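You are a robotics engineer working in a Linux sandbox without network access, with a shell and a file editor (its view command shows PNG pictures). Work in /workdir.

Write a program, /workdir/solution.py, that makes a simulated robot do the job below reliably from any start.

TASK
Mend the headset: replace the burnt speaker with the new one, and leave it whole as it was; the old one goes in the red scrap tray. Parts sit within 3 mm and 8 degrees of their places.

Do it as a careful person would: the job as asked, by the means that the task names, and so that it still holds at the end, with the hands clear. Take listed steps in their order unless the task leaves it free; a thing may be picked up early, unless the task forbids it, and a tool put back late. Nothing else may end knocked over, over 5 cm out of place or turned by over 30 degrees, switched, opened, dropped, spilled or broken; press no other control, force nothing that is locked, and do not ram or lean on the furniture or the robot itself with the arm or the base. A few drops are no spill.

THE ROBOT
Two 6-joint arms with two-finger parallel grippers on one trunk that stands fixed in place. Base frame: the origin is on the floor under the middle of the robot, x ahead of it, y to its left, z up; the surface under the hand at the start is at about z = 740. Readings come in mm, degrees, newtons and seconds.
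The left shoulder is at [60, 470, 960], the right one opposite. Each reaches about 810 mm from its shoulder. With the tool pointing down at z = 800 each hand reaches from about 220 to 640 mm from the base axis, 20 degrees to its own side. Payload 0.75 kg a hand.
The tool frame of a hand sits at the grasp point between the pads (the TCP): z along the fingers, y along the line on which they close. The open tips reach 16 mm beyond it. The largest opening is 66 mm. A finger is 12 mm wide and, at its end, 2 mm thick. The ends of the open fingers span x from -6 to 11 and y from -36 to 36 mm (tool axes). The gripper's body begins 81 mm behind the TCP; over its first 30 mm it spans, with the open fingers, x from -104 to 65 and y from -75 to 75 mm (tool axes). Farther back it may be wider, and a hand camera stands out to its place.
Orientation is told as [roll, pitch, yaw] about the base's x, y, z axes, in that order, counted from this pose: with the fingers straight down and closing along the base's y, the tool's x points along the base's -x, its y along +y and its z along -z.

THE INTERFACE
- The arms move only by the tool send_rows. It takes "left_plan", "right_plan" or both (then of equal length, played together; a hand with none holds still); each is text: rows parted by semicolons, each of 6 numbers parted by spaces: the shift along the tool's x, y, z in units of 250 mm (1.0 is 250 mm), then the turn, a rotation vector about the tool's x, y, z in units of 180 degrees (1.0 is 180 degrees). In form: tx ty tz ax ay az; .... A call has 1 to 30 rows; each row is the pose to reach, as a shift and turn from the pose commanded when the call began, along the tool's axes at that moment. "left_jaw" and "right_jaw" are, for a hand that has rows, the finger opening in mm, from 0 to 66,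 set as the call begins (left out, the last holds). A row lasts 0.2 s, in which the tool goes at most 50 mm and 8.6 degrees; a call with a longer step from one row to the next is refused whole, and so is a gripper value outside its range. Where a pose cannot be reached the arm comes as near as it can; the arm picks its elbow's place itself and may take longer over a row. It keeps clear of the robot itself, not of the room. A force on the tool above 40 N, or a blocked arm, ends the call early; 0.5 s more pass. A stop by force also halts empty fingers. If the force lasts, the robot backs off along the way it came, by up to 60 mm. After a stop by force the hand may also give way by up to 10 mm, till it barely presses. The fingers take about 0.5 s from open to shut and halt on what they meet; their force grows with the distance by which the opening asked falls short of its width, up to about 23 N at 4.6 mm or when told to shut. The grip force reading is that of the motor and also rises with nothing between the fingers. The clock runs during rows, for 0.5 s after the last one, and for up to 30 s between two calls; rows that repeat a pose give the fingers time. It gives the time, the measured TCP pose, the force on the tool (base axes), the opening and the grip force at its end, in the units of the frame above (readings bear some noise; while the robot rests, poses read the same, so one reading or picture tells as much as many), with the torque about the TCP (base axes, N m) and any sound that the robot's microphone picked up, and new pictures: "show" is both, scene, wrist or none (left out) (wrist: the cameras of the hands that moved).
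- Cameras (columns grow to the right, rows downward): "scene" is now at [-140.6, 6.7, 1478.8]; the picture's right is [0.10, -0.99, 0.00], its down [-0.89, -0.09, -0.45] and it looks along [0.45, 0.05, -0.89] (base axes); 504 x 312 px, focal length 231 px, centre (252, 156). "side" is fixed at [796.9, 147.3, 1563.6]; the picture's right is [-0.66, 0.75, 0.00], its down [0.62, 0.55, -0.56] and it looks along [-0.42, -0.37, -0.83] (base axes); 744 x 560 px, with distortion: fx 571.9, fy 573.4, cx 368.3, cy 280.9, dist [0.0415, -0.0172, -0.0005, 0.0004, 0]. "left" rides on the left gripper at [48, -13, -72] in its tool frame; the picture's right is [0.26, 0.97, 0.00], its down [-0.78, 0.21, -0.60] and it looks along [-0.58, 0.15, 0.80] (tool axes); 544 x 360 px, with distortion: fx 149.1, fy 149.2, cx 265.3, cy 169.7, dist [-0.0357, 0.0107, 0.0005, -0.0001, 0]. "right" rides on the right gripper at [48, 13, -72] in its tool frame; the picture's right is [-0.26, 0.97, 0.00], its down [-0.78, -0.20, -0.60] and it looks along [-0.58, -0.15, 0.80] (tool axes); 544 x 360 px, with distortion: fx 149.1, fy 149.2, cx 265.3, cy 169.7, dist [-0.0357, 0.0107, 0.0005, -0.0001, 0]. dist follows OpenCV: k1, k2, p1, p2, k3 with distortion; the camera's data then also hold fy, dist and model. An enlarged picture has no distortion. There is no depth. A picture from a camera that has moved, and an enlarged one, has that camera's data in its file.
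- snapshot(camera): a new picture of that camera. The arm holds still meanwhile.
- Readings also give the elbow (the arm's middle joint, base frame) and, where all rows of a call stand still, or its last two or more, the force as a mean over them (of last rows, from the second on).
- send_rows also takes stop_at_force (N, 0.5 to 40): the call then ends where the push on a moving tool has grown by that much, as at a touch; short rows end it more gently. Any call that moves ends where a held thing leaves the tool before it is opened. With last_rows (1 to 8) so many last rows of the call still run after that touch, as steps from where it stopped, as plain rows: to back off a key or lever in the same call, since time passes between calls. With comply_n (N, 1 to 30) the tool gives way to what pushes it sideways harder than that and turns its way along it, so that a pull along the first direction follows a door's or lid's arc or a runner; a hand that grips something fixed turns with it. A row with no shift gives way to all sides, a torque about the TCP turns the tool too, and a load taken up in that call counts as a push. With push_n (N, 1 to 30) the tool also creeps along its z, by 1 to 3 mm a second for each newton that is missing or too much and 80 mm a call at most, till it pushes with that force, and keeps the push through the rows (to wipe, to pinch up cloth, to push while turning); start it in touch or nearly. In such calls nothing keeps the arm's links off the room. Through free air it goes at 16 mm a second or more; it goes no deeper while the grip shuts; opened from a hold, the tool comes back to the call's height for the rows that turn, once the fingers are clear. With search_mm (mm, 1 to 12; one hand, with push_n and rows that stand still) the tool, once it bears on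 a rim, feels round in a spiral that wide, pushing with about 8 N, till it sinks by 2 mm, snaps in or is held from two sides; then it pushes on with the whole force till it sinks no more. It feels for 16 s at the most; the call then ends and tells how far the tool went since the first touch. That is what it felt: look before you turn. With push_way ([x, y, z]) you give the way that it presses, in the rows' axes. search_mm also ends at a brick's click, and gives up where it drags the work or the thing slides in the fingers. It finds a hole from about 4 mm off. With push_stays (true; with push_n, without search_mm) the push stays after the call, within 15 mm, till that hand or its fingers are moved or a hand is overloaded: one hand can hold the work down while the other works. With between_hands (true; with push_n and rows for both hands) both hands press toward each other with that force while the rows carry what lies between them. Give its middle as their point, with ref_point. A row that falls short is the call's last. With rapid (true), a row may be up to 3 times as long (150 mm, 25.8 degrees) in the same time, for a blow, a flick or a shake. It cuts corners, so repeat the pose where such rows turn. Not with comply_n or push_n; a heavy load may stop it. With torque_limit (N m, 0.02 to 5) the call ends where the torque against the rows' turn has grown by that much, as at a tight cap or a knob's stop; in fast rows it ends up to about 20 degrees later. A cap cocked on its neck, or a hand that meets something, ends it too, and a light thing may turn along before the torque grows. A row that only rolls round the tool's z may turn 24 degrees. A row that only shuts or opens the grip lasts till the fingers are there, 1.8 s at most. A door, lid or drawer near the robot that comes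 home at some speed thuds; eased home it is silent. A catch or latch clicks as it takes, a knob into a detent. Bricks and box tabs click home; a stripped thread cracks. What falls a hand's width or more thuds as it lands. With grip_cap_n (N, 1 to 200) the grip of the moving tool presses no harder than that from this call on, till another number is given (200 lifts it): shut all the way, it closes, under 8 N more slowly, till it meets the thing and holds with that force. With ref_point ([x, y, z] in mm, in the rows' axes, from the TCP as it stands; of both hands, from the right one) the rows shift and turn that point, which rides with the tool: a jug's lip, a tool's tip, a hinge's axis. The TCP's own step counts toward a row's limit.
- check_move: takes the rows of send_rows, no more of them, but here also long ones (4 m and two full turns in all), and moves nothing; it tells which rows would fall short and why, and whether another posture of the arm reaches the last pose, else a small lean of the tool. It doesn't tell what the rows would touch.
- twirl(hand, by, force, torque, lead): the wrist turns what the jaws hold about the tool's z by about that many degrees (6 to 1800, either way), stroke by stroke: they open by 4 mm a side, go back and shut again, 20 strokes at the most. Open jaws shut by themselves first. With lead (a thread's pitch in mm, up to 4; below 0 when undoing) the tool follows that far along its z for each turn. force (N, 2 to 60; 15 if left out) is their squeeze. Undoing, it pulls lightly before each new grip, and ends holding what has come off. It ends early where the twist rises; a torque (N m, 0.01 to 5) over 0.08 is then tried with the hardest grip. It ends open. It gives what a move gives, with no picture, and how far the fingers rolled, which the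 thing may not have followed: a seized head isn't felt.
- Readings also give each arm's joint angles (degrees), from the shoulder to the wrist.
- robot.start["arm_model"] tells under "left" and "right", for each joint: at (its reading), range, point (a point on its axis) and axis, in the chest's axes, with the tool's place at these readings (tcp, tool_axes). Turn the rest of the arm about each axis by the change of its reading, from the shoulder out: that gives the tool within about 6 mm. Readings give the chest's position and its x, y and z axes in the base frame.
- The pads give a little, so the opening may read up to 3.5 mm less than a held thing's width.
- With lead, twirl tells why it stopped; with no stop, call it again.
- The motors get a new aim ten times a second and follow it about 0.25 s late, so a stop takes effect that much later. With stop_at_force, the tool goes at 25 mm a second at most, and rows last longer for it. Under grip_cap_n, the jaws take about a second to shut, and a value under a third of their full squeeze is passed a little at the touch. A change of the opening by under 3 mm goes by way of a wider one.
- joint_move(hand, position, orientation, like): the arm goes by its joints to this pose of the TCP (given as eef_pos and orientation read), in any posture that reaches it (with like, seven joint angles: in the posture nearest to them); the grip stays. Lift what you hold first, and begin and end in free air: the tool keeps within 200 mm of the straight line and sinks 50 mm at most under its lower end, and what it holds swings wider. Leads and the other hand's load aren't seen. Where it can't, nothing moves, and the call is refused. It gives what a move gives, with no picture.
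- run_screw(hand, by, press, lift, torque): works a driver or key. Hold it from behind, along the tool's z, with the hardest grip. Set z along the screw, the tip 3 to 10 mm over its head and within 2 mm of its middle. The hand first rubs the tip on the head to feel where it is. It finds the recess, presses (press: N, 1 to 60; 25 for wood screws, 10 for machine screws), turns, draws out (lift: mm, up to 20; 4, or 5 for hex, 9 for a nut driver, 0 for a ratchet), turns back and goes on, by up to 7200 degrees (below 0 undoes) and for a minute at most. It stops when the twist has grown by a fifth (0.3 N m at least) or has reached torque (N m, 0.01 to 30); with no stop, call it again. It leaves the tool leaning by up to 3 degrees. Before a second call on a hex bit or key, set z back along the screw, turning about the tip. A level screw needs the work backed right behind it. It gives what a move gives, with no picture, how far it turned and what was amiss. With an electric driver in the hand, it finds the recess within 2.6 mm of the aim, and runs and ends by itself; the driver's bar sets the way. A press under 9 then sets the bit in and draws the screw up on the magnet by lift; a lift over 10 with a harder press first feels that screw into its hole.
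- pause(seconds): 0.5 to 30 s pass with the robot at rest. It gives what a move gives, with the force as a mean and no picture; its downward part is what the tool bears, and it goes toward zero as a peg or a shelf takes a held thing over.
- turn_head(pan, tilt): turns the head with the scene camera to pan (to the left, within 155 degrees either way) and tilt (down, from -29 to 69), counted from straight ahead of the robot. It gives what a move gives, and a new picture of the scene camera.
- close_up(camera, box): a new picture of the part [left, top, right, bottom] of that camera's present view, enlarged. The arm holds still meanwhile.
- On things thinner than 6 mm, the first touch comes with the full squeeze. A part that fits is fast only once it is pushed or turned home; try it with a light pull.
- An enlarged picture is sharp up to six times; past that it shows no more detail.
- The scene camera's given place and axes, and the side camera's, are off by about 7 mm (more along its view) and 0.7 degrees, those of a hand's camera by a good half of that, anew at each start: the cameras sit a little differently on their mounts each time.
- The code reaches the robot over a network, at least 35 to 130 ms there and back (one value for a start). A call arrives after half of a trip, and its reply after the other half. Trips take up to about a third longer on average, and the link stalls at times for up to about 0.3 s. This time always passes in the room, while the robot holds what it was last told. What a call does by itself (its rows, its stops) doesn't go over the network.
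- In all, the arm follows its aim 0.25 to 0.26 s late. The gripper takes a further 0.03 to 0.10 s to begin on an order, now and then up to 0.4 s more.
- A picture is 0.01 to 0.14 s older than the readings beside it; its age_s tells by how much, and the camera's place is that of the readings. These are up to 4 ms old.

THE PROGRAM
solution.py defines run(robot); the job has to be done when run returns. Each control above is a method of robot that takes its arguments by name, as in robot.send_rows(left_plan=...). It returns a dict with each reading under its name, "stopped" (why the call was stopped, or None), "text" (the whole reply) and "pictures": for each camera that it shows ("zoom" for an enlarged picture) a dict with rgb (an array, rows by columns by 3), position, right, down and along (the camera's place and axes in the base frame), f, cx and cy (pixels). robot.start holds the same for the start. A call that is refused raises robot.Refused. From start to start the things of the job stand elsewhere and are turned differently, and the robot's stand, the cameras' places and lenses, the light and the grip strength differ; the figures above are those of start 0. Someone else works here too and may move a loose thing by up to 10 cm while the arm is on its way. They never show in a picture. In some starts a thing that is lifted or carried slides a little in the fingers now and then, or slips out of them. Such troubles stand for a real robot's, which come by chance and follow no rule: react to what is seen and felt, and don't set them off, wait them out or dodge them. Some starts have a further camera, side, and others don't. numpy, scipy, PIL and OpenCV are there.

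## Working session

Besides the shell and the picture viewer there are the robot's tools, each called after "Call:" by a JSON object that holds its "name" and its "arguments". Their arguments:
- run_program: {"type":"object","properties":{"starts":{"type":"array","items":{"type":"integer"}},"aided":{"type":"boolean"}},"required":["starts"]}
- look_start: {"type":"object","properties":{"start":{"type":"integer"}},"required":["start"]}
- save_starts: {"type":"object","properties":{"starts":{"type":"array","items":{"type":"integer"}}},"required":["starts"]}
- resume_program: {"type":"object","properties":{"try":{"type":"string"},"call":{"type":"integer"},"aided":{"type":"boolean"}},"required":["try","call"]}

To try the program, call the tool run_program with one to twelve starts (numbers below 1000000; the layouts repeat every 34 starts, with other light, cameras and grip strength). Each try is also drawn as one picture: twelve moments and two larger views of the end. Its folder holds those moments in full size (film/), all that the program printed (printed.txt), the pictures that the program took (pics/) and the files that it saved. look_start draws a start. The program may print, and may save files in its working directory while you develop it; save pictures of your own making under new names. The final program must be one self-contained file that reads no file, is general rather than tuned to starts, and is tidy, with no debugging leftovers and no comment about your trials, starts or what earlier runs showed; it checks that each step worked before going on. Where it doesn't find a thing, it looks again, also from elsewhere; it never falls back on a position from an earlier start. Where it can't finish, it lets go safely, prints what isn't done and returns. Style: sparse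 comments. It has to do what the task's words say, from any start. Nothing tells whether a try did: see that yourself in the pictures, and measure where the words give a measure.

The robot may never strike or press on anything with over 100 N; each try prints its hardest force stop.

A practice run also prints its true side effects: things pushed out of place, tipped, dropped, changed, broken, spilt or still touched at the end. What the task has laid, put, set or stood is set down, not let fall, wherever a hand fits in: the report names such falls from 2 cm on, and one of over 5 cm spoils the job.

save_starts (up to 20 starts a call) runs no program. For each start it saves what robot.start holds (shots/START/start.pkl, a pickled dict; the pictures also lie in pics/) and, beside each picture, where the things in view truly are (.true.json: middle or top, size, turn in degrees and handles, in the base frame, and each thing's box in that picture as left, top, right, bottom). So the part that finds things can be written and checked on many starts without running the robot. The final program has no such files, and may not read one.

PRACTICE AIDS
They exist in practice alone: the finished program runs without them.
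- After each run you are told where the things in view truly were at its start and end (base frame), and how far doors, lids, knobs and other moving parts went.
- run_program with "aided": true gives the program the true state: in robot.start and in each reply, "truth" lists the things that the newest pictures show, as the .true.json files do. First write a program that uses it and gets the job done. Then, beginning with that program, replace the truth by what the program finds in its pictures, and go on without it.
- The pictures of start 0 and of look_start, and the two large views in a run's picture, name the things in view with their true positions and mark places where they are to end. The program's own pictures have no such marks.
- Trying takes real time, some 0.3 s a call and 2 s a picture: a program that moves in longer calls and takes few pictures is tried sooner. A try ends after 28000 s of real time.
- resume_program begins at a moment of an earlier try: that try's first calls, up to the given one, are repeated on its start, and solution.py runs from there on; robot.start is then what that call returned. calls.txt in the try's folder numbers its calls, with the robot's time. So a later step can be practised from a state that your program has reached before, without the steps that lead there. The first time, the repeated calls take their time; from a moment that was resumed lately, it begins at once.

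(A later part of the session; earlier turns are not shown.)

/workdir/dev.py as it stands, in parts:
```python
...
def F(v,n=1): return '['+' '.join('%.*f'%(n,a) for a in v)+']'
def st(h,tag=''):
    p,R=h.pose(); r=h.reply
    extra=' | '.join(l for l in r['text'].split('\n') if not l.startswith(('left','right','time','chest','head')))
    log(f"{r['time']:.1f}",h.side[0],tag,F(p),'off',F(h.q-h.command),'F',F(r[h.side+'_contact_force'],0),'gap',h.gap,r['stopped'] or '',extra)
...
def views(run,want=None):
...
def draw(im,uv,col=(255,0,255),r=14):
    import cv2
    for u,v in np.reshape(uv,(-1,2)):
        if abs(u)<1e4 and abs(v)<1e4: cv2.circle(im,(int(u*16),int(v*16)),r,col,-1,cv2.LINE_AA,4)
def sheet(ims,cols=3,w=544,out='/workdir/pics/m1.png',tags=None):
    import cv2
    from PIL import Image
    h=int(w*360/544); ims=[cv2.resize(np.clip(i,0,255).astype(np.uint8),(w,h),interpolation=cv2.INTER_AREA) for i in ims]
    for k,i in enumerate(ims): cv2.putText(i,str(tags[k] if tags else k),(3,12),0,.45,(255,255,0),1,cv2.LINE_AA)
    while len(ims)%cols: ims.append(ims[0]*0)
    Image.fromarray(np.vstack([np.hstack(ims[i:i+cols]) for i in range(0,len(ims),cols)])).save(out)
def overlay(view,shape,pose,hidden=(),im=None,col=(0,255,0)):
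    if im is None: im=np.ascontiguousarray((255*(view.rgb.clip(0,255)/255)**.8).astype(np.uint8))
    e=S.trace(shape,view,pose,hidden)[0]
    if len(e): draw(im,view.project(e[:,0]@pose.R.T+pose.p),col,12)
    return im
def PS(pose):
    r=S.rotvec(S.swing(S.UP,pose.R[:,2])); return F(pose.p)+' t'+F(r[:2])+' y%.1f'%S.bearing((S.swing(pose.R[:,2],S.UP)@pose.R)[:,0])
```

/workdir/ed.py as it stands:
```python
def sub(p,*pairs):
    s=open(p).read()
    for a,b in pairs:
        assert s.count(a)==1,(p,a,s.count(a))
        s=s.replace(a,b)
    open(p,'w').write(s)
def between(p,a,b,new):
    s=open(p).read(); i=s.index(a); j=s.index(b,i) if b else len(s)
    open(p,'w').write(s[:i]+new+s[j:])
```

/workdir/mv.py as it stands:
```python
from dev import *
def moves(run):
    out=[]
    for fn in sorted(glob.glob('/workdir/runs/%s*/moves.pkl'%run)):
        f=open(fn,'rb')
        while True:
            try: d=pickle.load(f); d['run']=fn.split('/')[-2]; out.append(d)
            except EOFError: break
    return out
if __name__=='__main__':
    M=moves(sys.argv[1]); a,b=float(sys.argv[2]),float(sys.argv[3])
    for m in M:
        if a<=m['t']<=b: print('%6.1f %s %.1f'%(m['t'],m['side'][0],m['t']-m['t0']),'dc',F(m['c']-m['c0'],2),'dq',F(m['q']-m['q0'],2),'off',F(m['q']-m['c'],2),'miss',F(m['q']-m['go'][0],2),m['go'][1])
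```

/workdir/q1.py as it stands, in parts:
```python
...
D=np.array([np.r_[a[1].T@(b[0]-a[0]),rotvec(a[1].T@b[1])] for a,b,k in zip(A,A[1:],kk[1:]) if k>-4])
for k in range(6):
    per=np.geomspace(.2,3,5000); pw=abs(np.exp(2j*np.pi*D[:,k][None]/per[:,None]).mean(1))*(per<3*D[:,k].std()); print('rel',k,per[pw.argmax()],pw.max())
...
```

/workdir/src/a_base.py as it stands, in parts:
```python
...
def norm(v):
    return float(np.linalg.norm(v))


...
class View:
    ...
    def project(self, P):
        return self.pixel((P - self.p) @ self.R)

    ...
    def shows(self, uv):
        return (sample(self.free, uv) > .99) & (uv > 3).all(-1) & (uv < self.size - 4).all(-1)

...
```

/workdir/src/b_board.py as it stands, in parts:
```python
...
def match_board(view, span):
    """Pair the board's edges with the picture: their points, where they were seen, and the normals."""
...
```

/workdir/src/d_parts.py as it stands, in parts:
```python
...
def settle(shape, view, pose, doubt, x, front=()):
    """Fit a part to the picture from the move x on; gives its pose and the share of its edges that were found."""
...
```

```bash
cd /workdir && sed -n 22,100p runs/039_start8/dev.txt | grep -v " go " | cut -c1-140
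```

```text
  22.6   grip 32 -> 32.1
  22.6   look #4 (65, 196) jump [6.6 -5.2 3.6]
  22.6   zoom #5 call 20
  22.6     fit PAD [1.7 2.7 785.1] t[1.2 1.5] y-0.0 d [1.7 2.7 5.1] q0.37
  22.6   measure False [1.7 2.7 785.1] t[0.0 0.0] y0.0 TRUE [0 0 780] t0 y-90.0
  22.6   raised Lost 
  25.7  grip 60 -> 59.9
  27.4  PICK ['ear pad']
  27.4   plan right cost 0.4 yaw 50 lean -0 turn 0 off [-27.6 23.1 2.0] goal [-61.0 -238.0 764.0]
  31.1   grip 32 -> 32.1
  31.1   look #6 (66, 194) jump [-0.1 -1.7 -1.3]
  31.1   zoom #7 call 28
  31.1     fit PAD [-2.9 4.6 784.8] t[-0.7 -1.1] y-0.0 d [-2.9 4.6 4.8] q0.45
  31.1   measure True [-2.9 4.6 784.8] t[0.0 0.0] y0.0 TRUE [0 0 780] t0 y-90.0
  31.1   plan right cost 0.5 yaw 60 lean -0 turn 0 off [-31.2 18.0 2.0] goal [-61.0 -238.0 764.0]
  33.7   look #8 (81, 173) jump [-1.4 -0.9 -0.8]
  33.7   zoom #9 call 31
  33.7     fit PAD [-3.4 3.6 785.6] t[-1.4 0.6] y-0.0 d [-0.5 -1.0 0.8] q0.42
  33.7   measure True [-3.4 3.6 785.6] t[0.0 0.0] y0.0 TRUE [0 0 780] t0 y-90.0
  38.6   lowered, short -0.7
  41.4   grip 0 -> 15.4
  41.4   work 1
  48.8    !!  heard: pop
  49.6   work -> True
  50.5  SET_DOWN
  55.2   look #10 (64, 112) jump [0.3 -2.3 -5.1]
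  55.2   zoom #11 call 53
  55.2     fit PAD [-62.8 -242.0 767.7] t[-1.3 0.6] y-2.9 d [-1.1 1.5 1.4] q0.52
  55.2     fit PAD [-64.1 -242.4 769.1] t[-4.0 1.8] y-2.9 d [-0.1 2.4 0.0] q0.50
  55.2   held True [-2.0 -35.8 1.7] [-62.8 -242.0 767.7] t[-1.3 0.6] y-2.9 TRUE [-62 -245 767] t1 y-94.0
  57.3   lowered, short 2.3
  58.9   grip 29 -> 29.2
  61.5   zoom #12 call 59
  61.5     fit PAD [-61.1 -243.2 763.5] t[-6.7 -0.5] y-0.0 d [-0.3 -4.6 -0.8] q0.57
  61.5     fit PAD [-62.3 -242.4 766.2] t[-4.0 -0.1] y-0.0 d [-1.5 -3.8 2.2] q0.53
  61.5   measure True [-61.1 -243.2 763.5] t[-6.7 -0.5] y-0.0 TRUE [-61 -244 764] t0 y-94.0
  61.5 === CARRY dust screen call 59
  61.5  PICK ['dust screen']
  61.5   plan right cost 1.5 yaw 70 lean 4 turn 0 off [0.0 0.0 -1.6] goal [79.0 -68.0 754.5]
  68.1   grip 66 -> 65.8
  68.1   look #13 (121, 220) jump [0.8 -4.0 2.9]
  68.1   zoom #14 call 66
  68.1     fit PLATE [-1.8 -0.3 779.3] t[-1.1 -0.6] y3.7 d [1.8 -3.6 0.7] q0.65
  68.1     fit SCREEN [-1.6 -0.1 781.7] t[-0.3 -0.7] y3.7 d [0.3 0.2 -1.6] q0.88
  68.1   measure True [-1.6 -0.1 781.7] t[-1.1 -0.6] y3.7 TRUE [0 0 779] t1 y-90.0
```

```bash
cd /workdir && sed -n 14,37p runs/039_start5/dev.txt | cut -c1-140; sed -n 49,62p runs/039_start5/dev.txt | cut -c1-140; python3 ov.py 3 530 PAD 300 039_start5:5,6 037_start5:5 039_start8:5,9,11 ; cat ov.py sh2.py
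```

```text
   5.5  PICK ['ear pad']
   5.5   plan left cost 0.7 yaw -20 lean 4 turn 0 off [12.3 33.8 2.2] goal [-61.0 102.0 764.0]
  11.9   l go [1.1 45.7 880.0] miss [-1.7 -0.5 -4.4]  
  13.4   grip 66 -> 66.1
  15.2   grip 40 -> 40.0
  17.0   grip 18 -> 17.9
  17.0   calib True [40.2 -12.0 -82.7]
  18.5   l go [1.1 45.7 860.0] miss [1.3 1.4 -0.4]  
  18.5   look #3 (205, 219) jump [9.3 20.4 2.6]
  20.8   l go [12.3 33.8 806.4] miss [-0.9 0.2 -1.1]  
  21.6   l go [12.3 33.8 803.0] miss [0.5 0.3 -0.4]  
  23.3   grip 32 -> 32.1
  23.3   look #4 (55, 63) jump [-0.5 -0.5 -1.1]
  23.3   zoom #5 call 20
  23.3     fit PAD [-1.0 -1.2 781.6] t[1.1 0.9] y-0.0 d [-1.0 -1.2 1.6] q0.65
  23.3   measure True [-1.0 -1.2 781.6] t[0.0 0.0] y0.0 TRUE [0 0 780] t0 y-90.0
  25.4   l go [11.3 32.6 798.6] miss [0.9 0.6 0.1]  
  26.3   l go [11.3 32.6 793.8] miss [-0.5 1.2 -0.5] f0.0 
  27.2   l go [11.3 32.6 788.8] miss [-0.2 -0.3 -0.4] f0.0 
  28.0   l go [11.3 32.6 783.9] miss [-0.1 -0.3 0.5] f0.0 
  28.0   lowered, short 0.5
  30.9   grip 0 -> 15.3
  30.9   work 1
  31.8    l go [9.8 32.1 784.5] miss [-0.2 -0.0 -1.2] f-1.0 F[-0 2 -3]
  40.1   work -> True
  41.9   l go [10.1 31.9 805.9] miss [1.0 -0.9 -1.2]  
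  41.9   raised Lost 
  43.9  grip 60 -> 60.1
  44.8  l go [11.1 31.6 825.0] miss [-0.4 0.6 -0.7]  
  44.8  LOCATE ['ear pad']
  44.8   look #6 (96, 116) jump [-0.0 0.4 0.2]
  44.8     search [-2 -143 764]0.62 [133 -104 764]0.57 [135 88 762]0.48 [102 -37 762]0.46
  44.8   zoom #7 call 41
  44.8     fit PAD [134.9 -104.9 762.8] t[1.8 -0.2] y-0.1 d [2.3 -1.0 -1.6] q0.35
  44.8     fit PAD [136.3 -105.7 763.0] t[-1.8 1.6] y-0.1 d [3.7 -1.8 -1.0] q0.38
  44.8   zoom #8 call 42
  44.8     fit PAD [131.8 87.9 760.4] t[-6.9 -0.9] y-0.1 d [-3.0 0.2 -1.9] q0.22
  44.8     fit PAD [132.9 85.5 760.3] t[-0.6 -0.3] y-0.1 d [-1.8 -2.2 -3.7] q0.25
"""ov.py COLS W HALF run:idx,idx  -> crops round the last fit of the named shape with overlay"""
from dev import *
import cv2
cols=int(sys.argv[1]); w=int(sys.argv[2]); name=sys.argv[3]; half=int(sys.argv[4]); ims=[];tags=[]
for a in sys.argv[5:]:
    r,ks=a.split(':'); ks=[int(k) for k in ks.split(',')]
    for d in views(r,lambda d:d['k'] in ks):
        v=d['view']; im=(255*(v.rgb.clip(0,255)/255)**.8).astype(np.uint8)
        fits=[f for f in d['fits'] if name=='all' or f[0].startswith(name)]
        c=v.project(fits[0][1].p) if half and fits else v.size/2
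        hw=half or v.size[0]/2; z=w/2/hw
        M=np.array([[z,0,w/2-z*c[0]],[0,z,w*180/544-z*c[1]]]); im=cv2.warpAffine(im,M,(w,int(w*360/544)),flags=cv2.INTER_CUBIC)
        if name=='PIN': v.free[:]=1
        for f,col in zip(fits,[(0,255,0),(255,0,255),(255,255,0),(0,255,255)]*3):
            e=S.trace(eval('S.'+f[0]),v,f[1])[0]
            if len(e): draw(im,v.project(e[:,0]@f[1].R.T+f[1].p)@M[:,:2].T+M[:,2],col,16)
        ims.append(im); tags.append(f"{r[-10:]}:{d['k']} "+' '.join('%.2f'%f[2] for f in fits))
sheet(ims,cols,w,tags=tags)
from dev import *
cols=int(sys.argv[1]); w=int(sys.argv[2]); ims=[];tags=[]
for a in sys.argv[3:]:
    r,ks=a.split(':'); ks=[int(k) for k in ks.split(',')]
    for v in views(r,lambda d:d['k'] in ks):
        ims.append(255*(v['view'].rgb.clip(0,255)/255)**.8); tags.append(f"{r}:{v['k']} {v['tag']}")
sheet(ims,cols,w,tags=tags)
```

View /workdir/pics/m1.png

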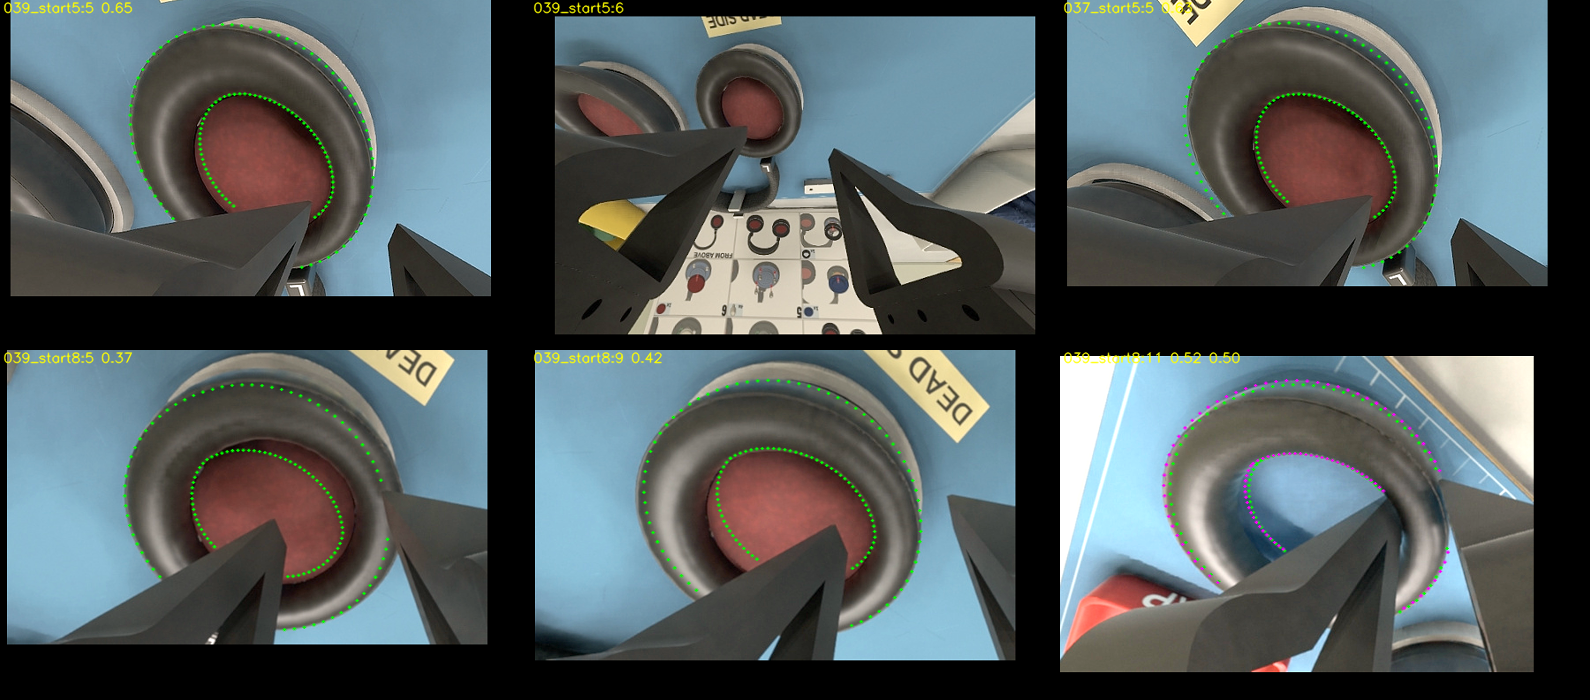

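```bash
cd /workdir && python3 ov.py 2 760 PAD 260 039_start8:12,7 039_start2:12,5; grep -n "fit PAD" runs/039_start2/dev.txt | head -8 | cut -c1-120
```

```text
28:  21.5     fit PAD [-0.5 -1.4 780.7] t[0.8 -0.4] y0.0 d [-0.5 -1.4 0.7] q0.62
53:  37.8     fit PAD [-63.1 102.9 777.1] t[1.4 2.2] y0.4 d [1.3 0.6 -0.5] q0.63
54:  37.8     fit PAD [-63.0 101.2 773.6] t[-1.1 4.6] y0.2 d [0.9 -1.0 3.0] q0.60
64:  44.3     fit PAD [-60.3 102.7 764.7] t[-0.1 -0.8] y-0.0 d [0.7 -0.4 -0.8] q0.56
65:  44.3     fit PAD [-61.0 103.4 765.6] t[1.3 1.2] y0.0 d [-0.1 0.3 1.6] q0.57
```

View /workdir/pics/m1.png

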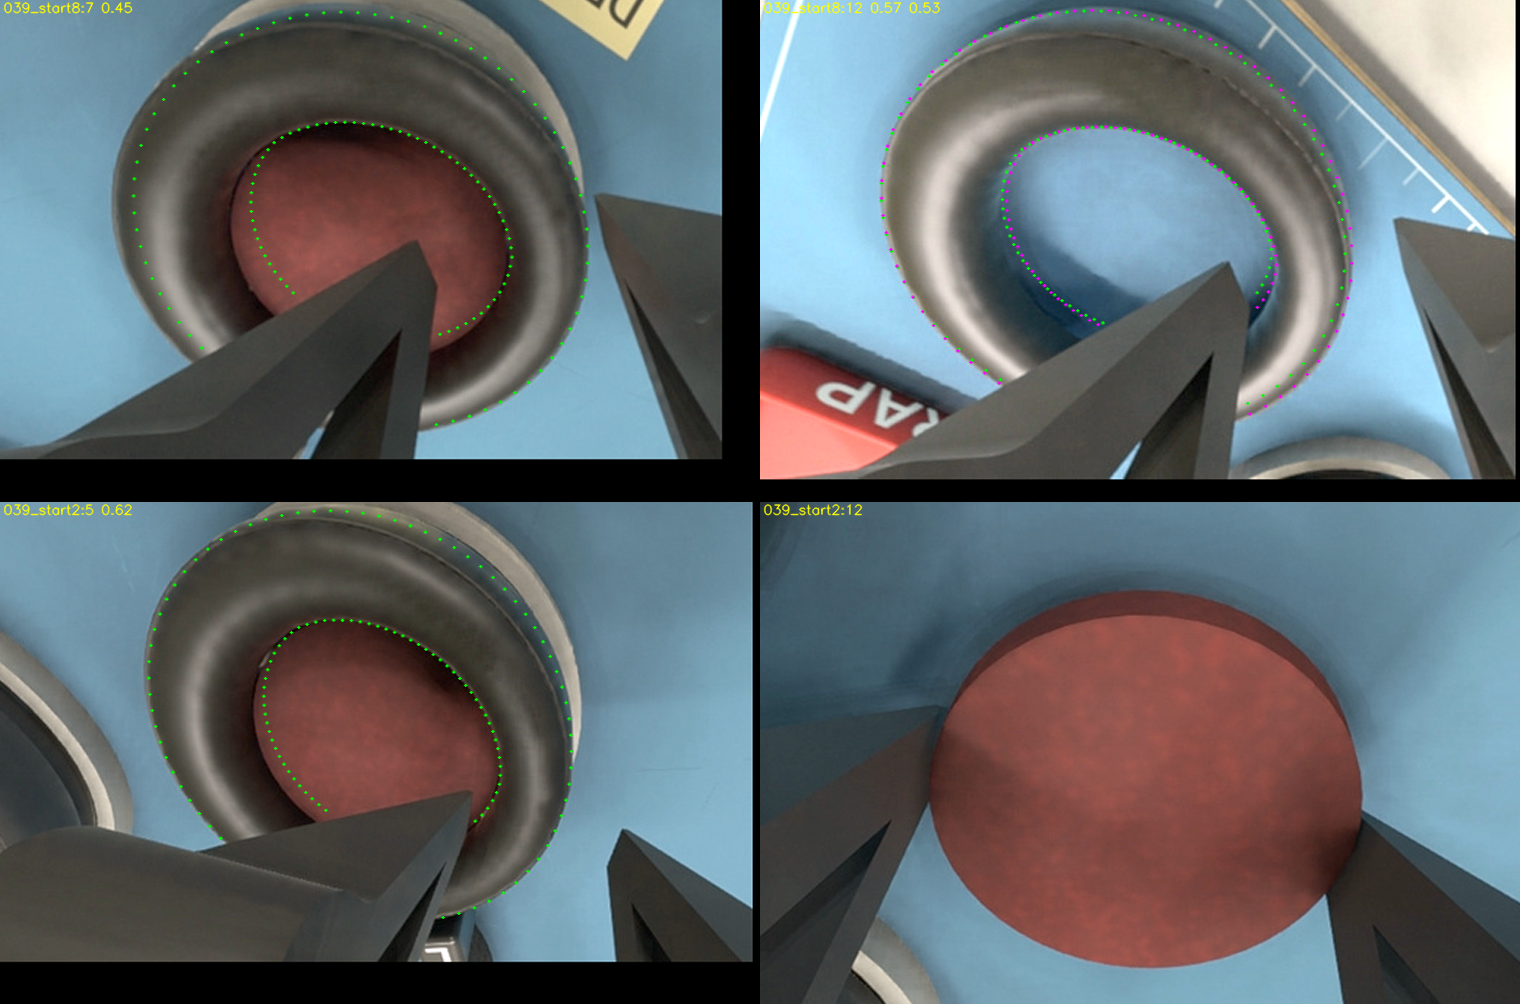

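```bash
cd /workdir && cat > p1.py <<'EOF'
from dev import *
from S import *
import time
D=[]
for r in ('037_start2','037_start5','038_start2','038_start5','039_start2','039_start5','039_start8'):
    for d in views(r,lambda d:d['k']<14 and d['tag']=='zoom' and any(f[0]=='PAD' for f in d['fits'])):
        t=[t for t in d['truth'] if 'ear pad' in t[0]]
        f=d['fits'][0]; t=min(t,key=lambda t:norm(t[1]-f[1].p)) if t else None
        if t is None or norm(t[1]-f[1].p)>12: continue
        d['on']=norm(t[1][:2])<5; d['t']=t[1]; d['r']=r; D.append(d)
def shapes(x):
    R0,a,b,e,zm,b2,e2,rs,zs=x
    u=SPOKES[:37:2,:2]
    top=np.sign(u)*abs(u)**e*(a,b)+(R0,zm); low=np.sign(u)*abs(u)**e2*(a,-b2)+(R0,zm)
    top=np.r_[top,[(rs,zs)]]
    return [Solid(top,ANY,True)],[Solid(top,ANY,True),Solid(np.r_[top,low],ANY,True)]
def ev(x,show=False,first=False):
    on,fr=shapes(x); out=[]
    for d in D:
        sh=on if d['on'] else fr
        if first: p,q=fit(sh,d['view'],Pose(d['t']+UP*2,np.eye(3)),(2,2,2,1.5,1.5,.1)); d['p']=p
        else: p,q=settle(sh,d['view'],d['p'],vec(2,2,2,1.5,1.5,.1),np.zeros(6))
        out.append(q)
        if show: print(d['r'],d['k'],d['on'],F(p.p-d['t']),PS(p)[-22:],'%.2f'%q); d['p']=p
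    return np.mean(out)
x=vec(36,8,12.5,.7,.5,12.5,.7,44,.5)
best=ev(x,True,True); st=vec(.3,.3,.6,.08,.8,.8,.1,.25,.8); t0=time.time()
for it in range(4):
    for k in range(len(x)):
        for s in (1,-1):
            y=x.copy(); y[k]+=s*st[k]; v=ev(y)
            if v>best+.001: x,best=y,v; break
    print(x,best,time.time()-t0); best=ev(x,first=True)
ev(x,True)
ims=[overlay(d['view'],shapes(x)[0 if d['on'] else 1],d['p']) for d in D[-6:]]
sheet(ims,3,530)
EOF
python3 p1.py
```

```text
037_start2 5 True [-0.6 -0.9 0.8] 80.8] t[1.5 0.2] y-0.0 0.63
037_start2 7 False [-1.2 0.9 1.6] 76.6] t[1.8 1.7] y-0.0 0.54
037_start5 5 True [-0.6 -1.1 0.4] 80.4] t[1.3 0.2] y-0.0 0.70
038_start2 5 True [-0.7 -1.3 0.8] 80.8] t[1.1 -0.0] y0.0 0.73
038_start2 7 False [-1.6 0.2 2.5] 77.5] t[1.7 2.1] y-0.0 0.56
038_start2 8 False [-1.4 0.5 1.5] 765.5] t[0.9 0.5] y0.0 0.51
038_start5 5 True [-0.8 -1.2 1.4] 1.4] t[1.2 -0.0] y-0.0 0.67
038_start5 7 False [-1.1 -0.9 1.4] 4.4] t[0.1 -0.0] y-0.0 0.57
038_start5 8 False [0.8 -0.4 -2.1] 61.9] t[2.0 -3.6] y0.0 0.54
039_start2 5 True [-0.6 -1.3 0.8] 80.8] t[1.2 -0.2] y0.0 0.69
039_start2 7 False [-2.1 1.0 2.2] 77.2] t[1.6 2.2] y-0.0 0.55
039_start2 8 False [-1.9 0.2 1.5] 765.5] t[0.8 0.7] y0.0 0.49
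039_start5 5 True [-0.9 -1.3 0.8] 80.8] t[2.0 0.3] y-0.0 0.69
039_start8 5 True [-4.0 4.4 6.6] 6.6] t[-0.8 -0.4] y0.0 0.46
039_start8 7 True [-3.3 4.3 5.6] 5.6] t[-1.5 -0.7] y0.0 0.55
039_start8 9 True [-2.6 4.1 5.5] 5.5] t[-2.1 -1.2] y0.0 0.55
039_start8 11 False [-3.2 3.6 5.1] 72.1] t[-0.7 1.4] y0.0 0.49
039_start8 12 False [-2.0 2.2 3.8] 67.8] t[-1.5 0.6] y0.0 0.52
[36.    8.3  13.1   0.78  1.3  13.3   0.6  44.    0.5 ] 0.6128286045823018 9.861229419708252
[36.    8.3  13.1   0.78  2.1  13.3   0.5  44.    0.5 ] 0.6218858155965711 25.271458625793457
[36.3   8.3  13.7   0.78  2.1  13.3   0.5  44.    0.5 ] 0.6419247103967568 41.76493167877197
[36.6   8.3  14.3   0.78  2.1  13.3   0.5  44.    0.5 ] 0.6515491645094759 59.00526547431946
037_start2 5 True [0.1 -2.0 -3.1] 76.9] t[0.9 -0.7] y0.0 0.69
037_start2 7 False [-0.5 -0.8 -2.7] 72.3] t[0.7 0.8] y-0.0 0.57
037_start5 5 True [-0.4 -1.7 -2.5] 77.5] t[1.3 0.6] y-0.0 0.73
038_start2 5 True [0.2 -2.0 -3.6] 6.4] t[1.0 -0.4] y-0.0 0.77
038_start2 7 False [-0.7 -0.9 -1.6] 73.4] t[0.8 1.4] y-0.0 0.62
038_start2 8 False [-0.6 -0.6 -2.8] 61.2] t[-0.1 0.5] y0.0 0.58
038_start5 5 True [-0.2 -1.9 -2.8] 7.2] t[1.4 -0.6] y-0.0 0.70
038_start5 7 False [-1.0 -1.1 -1.5] 71.5] t[0.5 1.6] y-0.0 0.60
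038_start5 8 False [-0.8 -1.2 -1.7] 2.3] t[0.0 -0.1] y-0.0 0.55
039_start2 5 True [0.2 -2.0 -3.5] 76.5] t[1.1 -0.4] y0.0 0.76
039_start2 7 False [-1.1 -0.0 -2.0] 73.0] t[0.8 1.2] y-0.0 0.59
039_start2 8 False [-1.0 -0.8 -3.0] 761.0] t[0.4 0.4] y0.0 0.52
039_start5 5 True [-0.3 -1.9 -2.8] 7.2] t[1.6 -0.2] y-0.0 0.70
039_start8 5 True [0.5 4.3 2.3] 2.3] t[-2.4 2.3] y-0.0 0.54
039_start8 7 True [-2.2 3.8 3.3] 3.3] t[-4.3 -2.7] y0.0 0.65
039_start8 9 True [-1.1 3.9 2.2] 2.2] t[-3.5 -3.4] y0.0 0.64
039_start8 11 False [-0.2 2.6 -1.7] 65.3] t[-3.2 0.1] y0.0 0.59
039_start8 12 False [-0.1 1.7 -2.2] 1.8] t[-3.7 0.1] y-0.0 0.64
```

View /workdir/pics/m1.png

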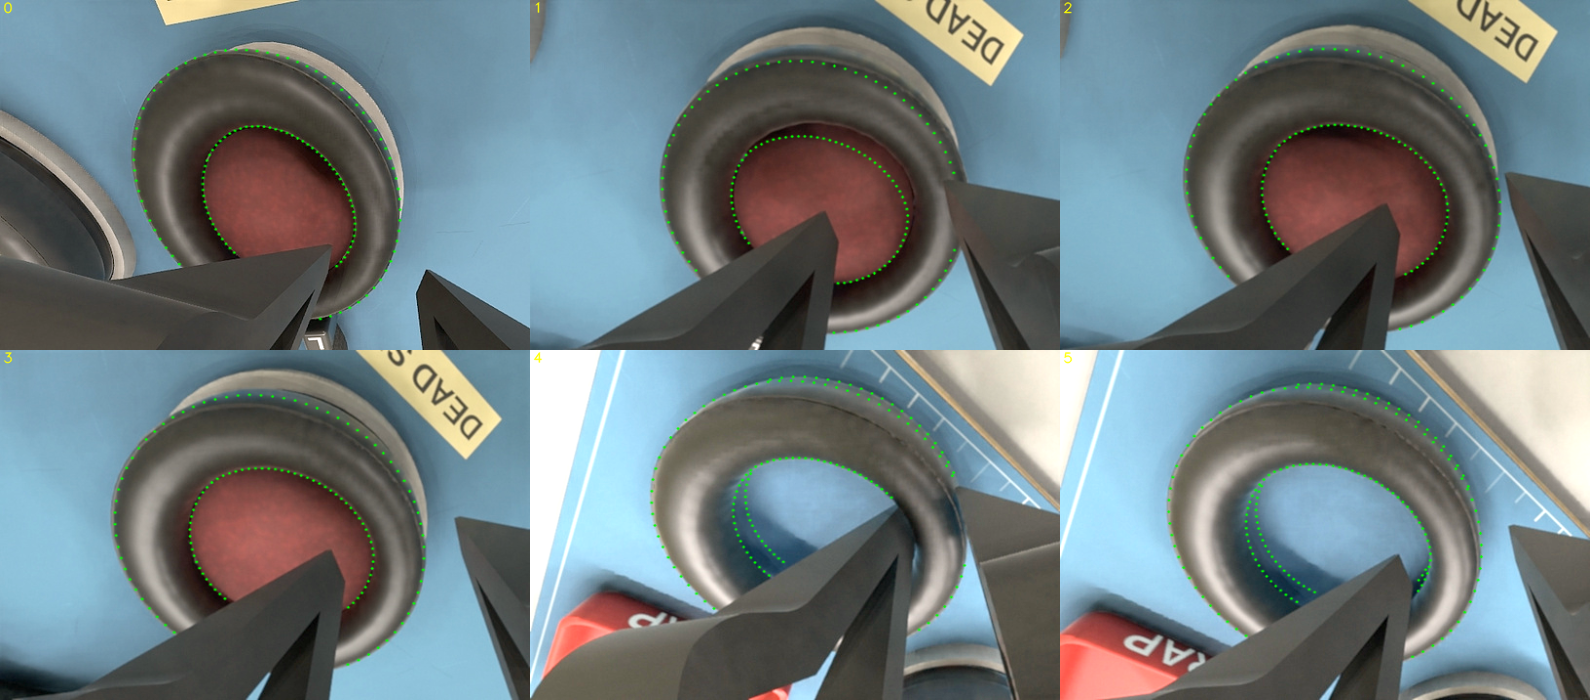

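```bash
cd /workdir && python3 - <<'EOF'
from ed import *
between('p1.py','def shapes','def ev','''def shapes(x):
    ri,zo,zi,e,ei,e2,zs,rs=x
    u=SPOKES[:19:2,:2]; m=(44+ri)/2; a=(44-ri)/2
    out=u**e*(a,13-zo)+(m,zo); inn=u**ei*(-a,13-zi)+(m,zi)
    low=np.r_[u**e2*(a,-13-zo)+(m,zo),u**e2*(-a,-13-zi)+(m,zi)]
    top=np.r_[out[out[:,1]>zs],inn,[(rs,zs)]]
    return [Solid(np.r_[top,[(27.5,.5)]],ANY,True)],[Solid(top,ANY,True),Solid(np.r_[top,low],ANY,True)]
''')
sub('p1.py',("x=vec(36,8,12.5,.7,.5,12.5,.7,44,.5)","x=vec(28,2,1,.8,.8,.7,4,43.8)"),("st=vec(.3,.3,.6,.08,.8,.8,.1,.25,.8)","st=vec(.3,1,1,.08,.08,.1,.8,.25)"),
 ("Pose(d['t']+UP*2,np.eye(3)),(2,2,2,1.5,1.5,.1))","Pose(d['t']+UP*2,np.eye(3)),(3,3,3,2,2,.1))"),("d['p'],vec(2,2,2,1.5,1.5,.1)","d['p'],vec(3,3,3,2,2,.1)"),("best=ev(x,True,True)","best=ev(x,False,True)"),("range(4)","range(6)"))
EOF
python3 p1.py
```

```text
[27.7   1.    0.    0.72  0.8   0.6   4.   43.8 ] 0.6336485790192653 12.320518016815186
[27.7   0.    0.    0.72  0.8   0.5   4.   43.8 ] 0.6723409362058277 29.851257801055908
[27.7  -1.    0.    0.64  0.72  0.5   4.   43.8 ] 0.6791841978267414 46.34497308731079
[27.7  -2.    0.    0.64  0.72  0.5   4.   43.8 ] 0.6828400370970056 61.39321422576904
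[27.7  -1.    0.    0.64  0.72  0.5   4.   43.55] 0.6848327076782623 74.81522870063782
[27.7  -1.    0.    0.64  0.72  0.5   4.   43.8 ] 0.676485841981541 91.0698037147522
037_start2 5 True [-0.7 -0.6 1.6] 1.6] t[1.1 -0.1] y-0.0 0.67
037_start2 7 False [-1.1 0.3 1.2] 776.2] t[0.8 0.7] y0.0 0.64
037_start5 5 True [-1.0 -0.5 1.6] 781.6] t[1.2 0.7] y0.0 0.73
038_start2 5 True [-0.8 -1.1 0.9] 0.9] t[1.1 -0.3] y-0.0 0.77
038_start2 7 False [-1.5 -0.2 2.3] 77.3] t[0.9 1.4] y-0.0 0.67
038_start2 8 False [-1.5 0.1 1.4] 65.4] t[0.4 0.1] y-0.0 0.63
038_start5 5 True [-1.2 -0.9 1.8] 781.8] t[1.3 0.7] y0.0 0.79
038_start5 7 False [-1.6 -0.7 1.9] 74.9] t[0.6 1.3] y-0.0 0.71
038_start5 8 False [-1.5 -0.6 2.3] 66.3] t[0.8 -0.9] y0.0 0.60
039_start2 5 True [-0.7 -1.1 0.9] 0.9] t[1.0 -0.3] y-0.0 0.81
039_start2 7 False [-1.9 0.6 1.9] 76.9] t[0.9 1.1] y-0.0 0.65
039_start2 8 False [-1.9 -0.1 1.4] 65.4] t[0.2 0.1] y-0.0 0.62
039_start5 5 True [-1.2 -1.0 1.7] 781.7] t[1.4 0.9] y0.0 0.77
039_start8 5 True [-4.3 4.6 8.1] 8.1] t[-5.0 -3.0] y0.0 0.62
039_start8 7 True [-3.7 3.9 7.7] .7] t[-4.3 -2.7] y-0.0 0.70
039_start8 9 True [-2.8 3.8 6.7] .7] t[-3.8 -3.3] y-0.0 0.71
039_start8 11 False [-1.5 2.5 2.2] 69.2] t[-3.1 0.1] y0.0 0.64
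039_start8 12 False [-1.4 1.6 2.2] 6.2] t[-3.5 0.1] y-0.0 0.61
```

View /workdir/pics/m1.png

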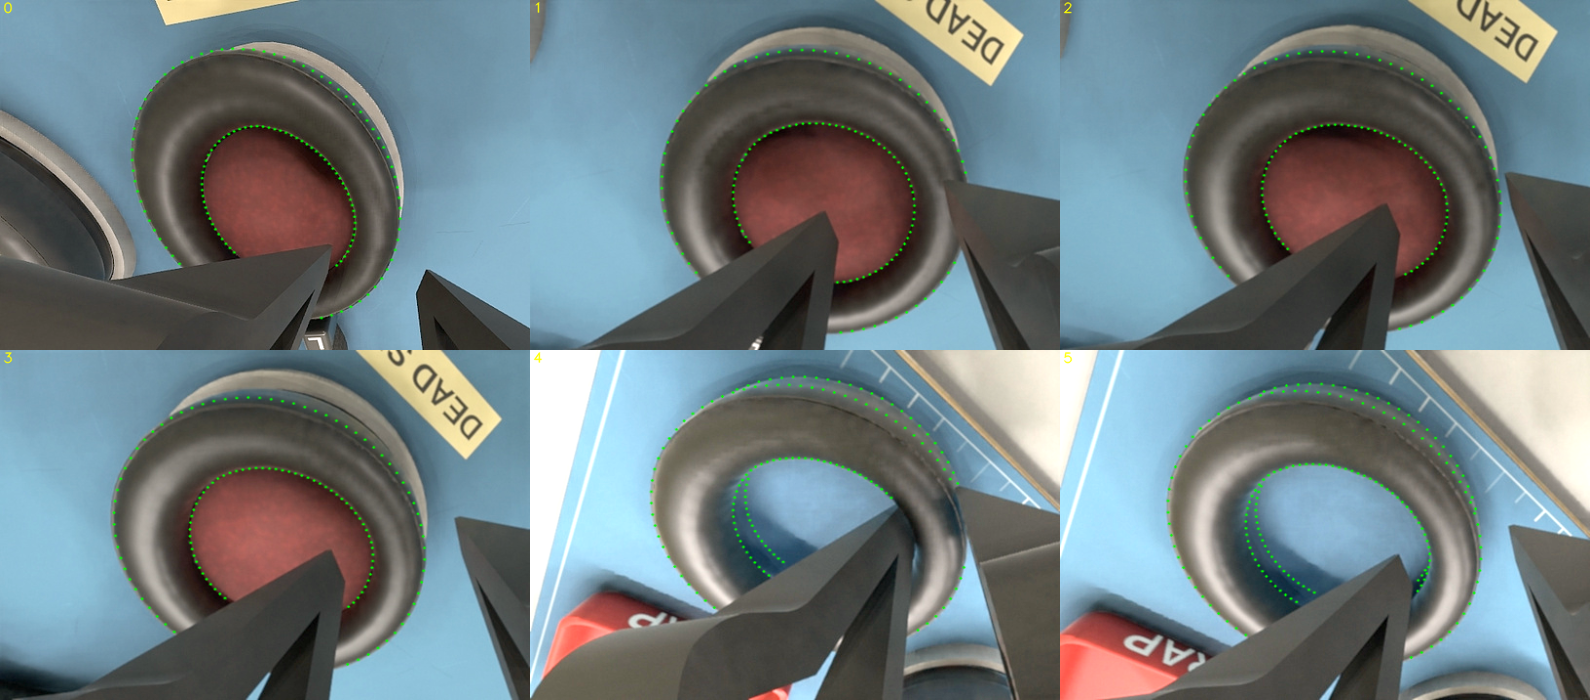

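```bash
cd /workdir && grep -n -E "look #|calib" runs/039_start8/dev.txt | head -30 | cut -c1-90; cat > lk.py <<'EOF'
from dev import *
from S import *
ims=[];tags=[]
for a in sys.argv[1:]:
    r,ks=a.split(':'); ks=[int(k) for k in ks.split(',')]
    for d in views(r,lambda d:d['k'] in ks):
        v=d['view']; im=np.ascontiguousarray((255*(v.rgb.clip(0,255)/255)**.8).astype(np.uint8)); im=cv2.resize(im,None,fx=1.45,fy=1.45)
        uv=v.project(np.concatenate([BLUE_EDGES,WHITE_EDGES])[:,0]); draw(im,uv[v.shows(uv)]*1.45+.22,(255,0,255),14)
        P,seen,n=match_board(v,2); draw(im,seen*1.45+.22,(0,255,0),14); ims.append(im); tags.append('%s %d %s'%(r,d['k'],F(d['error'])))
sheet(ims,2,789,tags=tags)
EOF
python3 lk.py 039_start8:3,4,8,10
```

```text
18:  16.6   calib True [42.1 16.6 -88.9]
20:  18.2   look #3 (104, 172) jump [-21.8 9.7 6.6]
24:  22.6   look #4 (65, 196) jump [6.6 -5.2 3.6]
36:  31.1   look #6 (66, 194) jump [-0.1 -1.7 -1.3]
42:  33.7   look #8 (81, 173) jump [-1.4 -0.9 -0.8]
71:  55.2   look #10 (64, 112) jump [0.3 -2.3 -5.1]
93:  68.1   look #13 (121, 220) jump [0.8 -4.0 2.9]
131:  95.7   look #15 (149, 201) jump [-0.6 -2.1 -2.4]
165: 119.2   look #17 (165, 198) jump [-0.3 -1.3 -0.4]
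192: 136.0   look #19 (151, 182) jump [-1.2 -2.1 -0.7]
215: 159.3   calib True [42.6 -10.4 -87.3]
217: 160.7   look #22 (210, 230) jump [-6.3 -9.7 3.7]
221: 165.2   look #23 (59, 103) jump [-1.6 -0.0 -1.8]
251: 185.2   look #25 (83, 135) jump [-0.4 0.9 0.1]
332: 217.5   look #37 (149, 211) jump [-2.1 -0.8 -0.1]
362: 236.7   look #39 (61, 85) jump [0.7 1.0 -1.2]
394: 255.2   look #43 (240, 264) jump [0.2 0.1 0.6]
398: 261.5   look #44 (122, 184) jump [-2.1 -2.4 0.1]
428: 282.1   look #46 (72, 81) jump [0.1 -2.4 -1.1]
541: 327.9   look #63 (216, 236) jump [-0.6 -0.6 0.7]
545: 331.7   look #64 (53, 99) jump [-0.6 -1.2 -1.3]
579: 354.3   look #66 (96, 118) jump [-0.8 0.6 -0.2]
672: 387.4  look #80 (160, 222) jump [-1.8 -1.3 -0.3]
```

View /workdir/pics/m1.png

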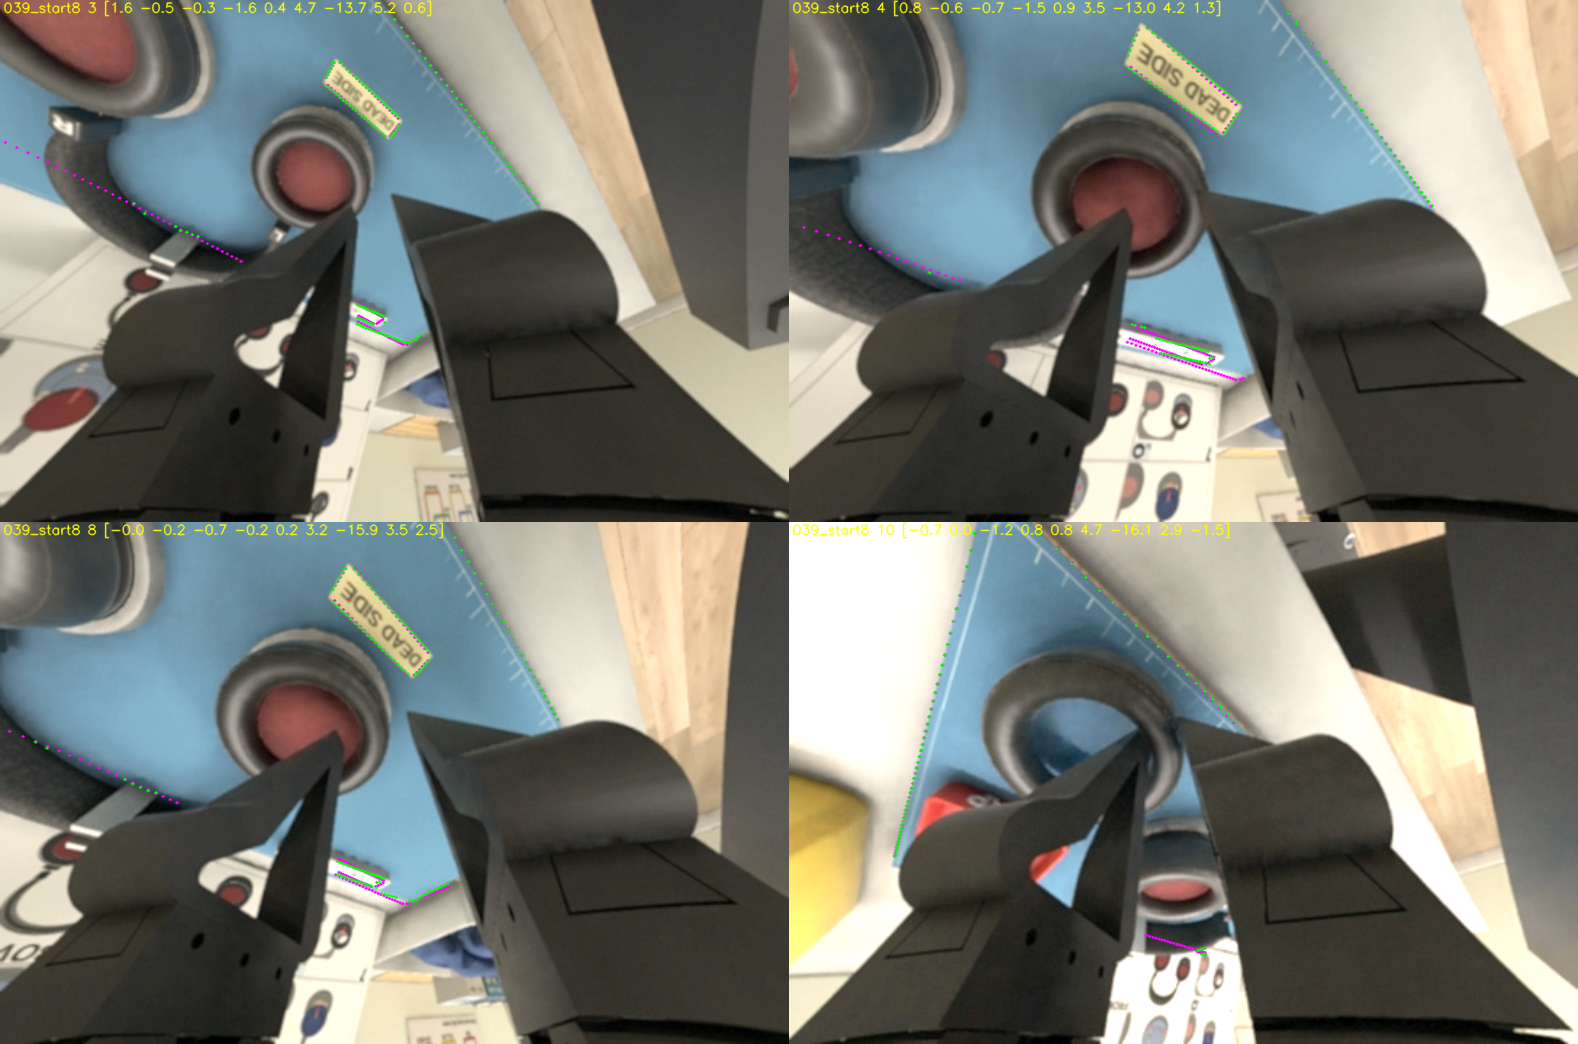

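```bash
cd /workdir && cat > mv4.py <<'EOF'
from mv import *
M=moves('039')
rows=[]
for a,b in zip(M,M[1:]):
    if a['run']!=b['run'] or a['side']!=b['side'] or a['go'][1] not in(None,0): continue
    d=b['q0']-a['q']
    if abs(d).max()<1e-9 or abs(d).max()>1: continue
    dq=a['q']-a['q0']; rows.append((b['t0']-a['t'],a['t']-a['t0'],dq,d,a['q']-a['c'],a['gap']-b['gap']))
for name,sel in (('pictures only',lambda r:r[0]<.01),('with grip',lambda r:r[0]>=.01)):
  for j in range(6):
    s=name+' J%d '%j
    for lo,hi in ((.15,.6),(.6,2),(2,100)):
        for sg in (1,-1):
            v=[r[3][j]*sg for r in rows if sel(r) and lo<r[2][j]*sg<hi]
            s+=' %s%.1f: %5.2f(%2d)'%('+-'[sg<0],lo,np.median(v) if v else 0,len(v))
    print(s)
M=[m for m in M if m['go'][1] in(None,0)]
for j in range(6):
    s='off J%d '%j
    for lo,hi in ((.25,.6),(.6,2),(2,8),(8,200)):
        for sg in (1,-1):
            v=np.array([(m['q']-m['c'])[j] for m in M if lo<(m['q']-m['q0'])[j]*sg<hi])
            s+=' %s%.1f: %5.2f~%.2f'%('+-'[sg<0],lo,np.median(v),1.48*np.median(abs(v-np.median(v))))
    print(s)
print(np.percentile([m['t']-m['t0'] for m in M],[10,50,90]))
EOF
python3 mv4.py
```

```text
pictures only J0  +0.1:  0.02(11) -0.1:  0.01(11) +0.6:  0.01( 7) -0.6:  0.01( 5) +2.0:  0.00( 1) -2.0:  0.00( 0)
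pictures only J1  +0.1: -0.05(14) -0.1:  0.05(16) +0.6: -0.01(16) -0.6:  0.03(27) +2.0:  0.03(13) -2.0:  0.07( 5)
pictures only J2  +0.1:  0.05(15) -0.1: -0.08(15) +0.6:  0.12(24) -0.6: -0.07( 5) +2.0:  0.16( 8) -2.0: -0.16( 5)
pictures only J3  +0.1: -0.02(17) -0.1:  0.02(14) +0.6: -0.02(12) -0.6:  0.06(10) +2.0: -0.01( 7) -2.0:  0.07( 6)
pictures only J4  +0.1: -0.05(12) -0.1:  0.05(11) +0.6: -0.04(26) -0.6:  0.03(11) +2.0: -0.01(10) -2.0:  0.10(28)
pictures only J5  +0.1:  0.02(15) -0.1:  0.04(16) +0.6:  0.00(11) -0.6: -0.02(18) +2.0: -0.01( 7) -2.0: -0.00( 7)
with grip J0  +0.1:  0.03( 4) -0.1:  0.07( 4) +0.6:  0.00( 0) -0.6:  0.07( 1) +2.0: -0.01( 6) -2.0:  0.00( 0)
with grip J1  +0.1:  0.11(28) -0.1:  0.22( 2) +0.6:  0.05(17) -0.6:  0.03( 3) +2.0:  0.13( 9) -2.0:  0.00( 0)
with grip J2  +0.1:  0.03(14) -0.1:  0.08(14) +0.6:  0.36(10) -0.6:  0.00( 0) +2.0:  0.00( 0) -2.0:  0.20( 6)
with grip J3  +0.1:  0.01(11) -0.1: -0.02( 9) +0.6:  0.13( 2) -0.6:  0.02( 3) +2.0:  0.04( 1) -2.0:  0.48( 1)
with grip J4  +0.1:  0.07( 3) -0.1:  0.18(21) +0.6:  0.08( 2) -0.6:  0.08(23) +2.0:  0.09( 7) -2.0:  0.09( 5)
with grip J5  +0.1: -0.02(12) -0.1:  0.01( 9) +0.6:  0.13( 5) -0.6: -0.04( 7) +2.0: -0.02( 6) -2.0:  0.14( 2)
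off J0  +0.2: -0.14~0.06 -0.2:  0.15~0.05 +0.6: -0.14~0.03 -0.6:  0.08~0.03 +2.0: -0.03~0.07 -2.0:  0.08~0.08 +8.0:  0.15~0.10 -8.0: -0.10~0.30
off J1  +0.2:  0.37~0.12 -0.2:  2.27~0.17 +0.6:  0.33~0.15 -0.6:  2.17~0.20 +2.0:  0.32~0.11 -2.0:  2.18~0.33 +8.0:  0.30~0.13 -8.0:  1.41~0.74
off J2  +0.2:  0.13~0.19 -0.2:  0.66~0.19 +0.6:  0.06~0.25 -0.6:  0.81~0.25 +2.0: -0.06~0.28 -2.0:  0.94~0.29 +8.0: -0.12~0.12 -8.0:  1.12~0.18
off J3  +0.2: -0.10~0.26 -0.2: -0.06~0.16 +0.6: -0.14~0.29 -0.6:  0.12~0.29 +2.0: -0.26~0.21 -2.0:  0.10~0.20 +8.0: -0.38~0.34 -8.0:  0.26~0.37
off J4  +0.2: -0.13~0.24 -0.2:  0.22~0.26 +0.6: -0.04~0.29 -0.6:  0.16~0.27 +2.0: -0.25~0.16 -2.0:  0.23~0.19 +8.0: -0.24~0.19 -8.0:  0.31~0.20
off J5  +0.2: -0.03~0.25 -0.2:  0.05~0.23 +0.6: -0.06~0.29 -0.6:  0.15~0.36 +2.0: -0.03~0.13 -2.0:  0.17~0.31 +8.0: -0.30~0.25 -8.0:  0.19~0.28
[0.8 0.8 1.6]
```

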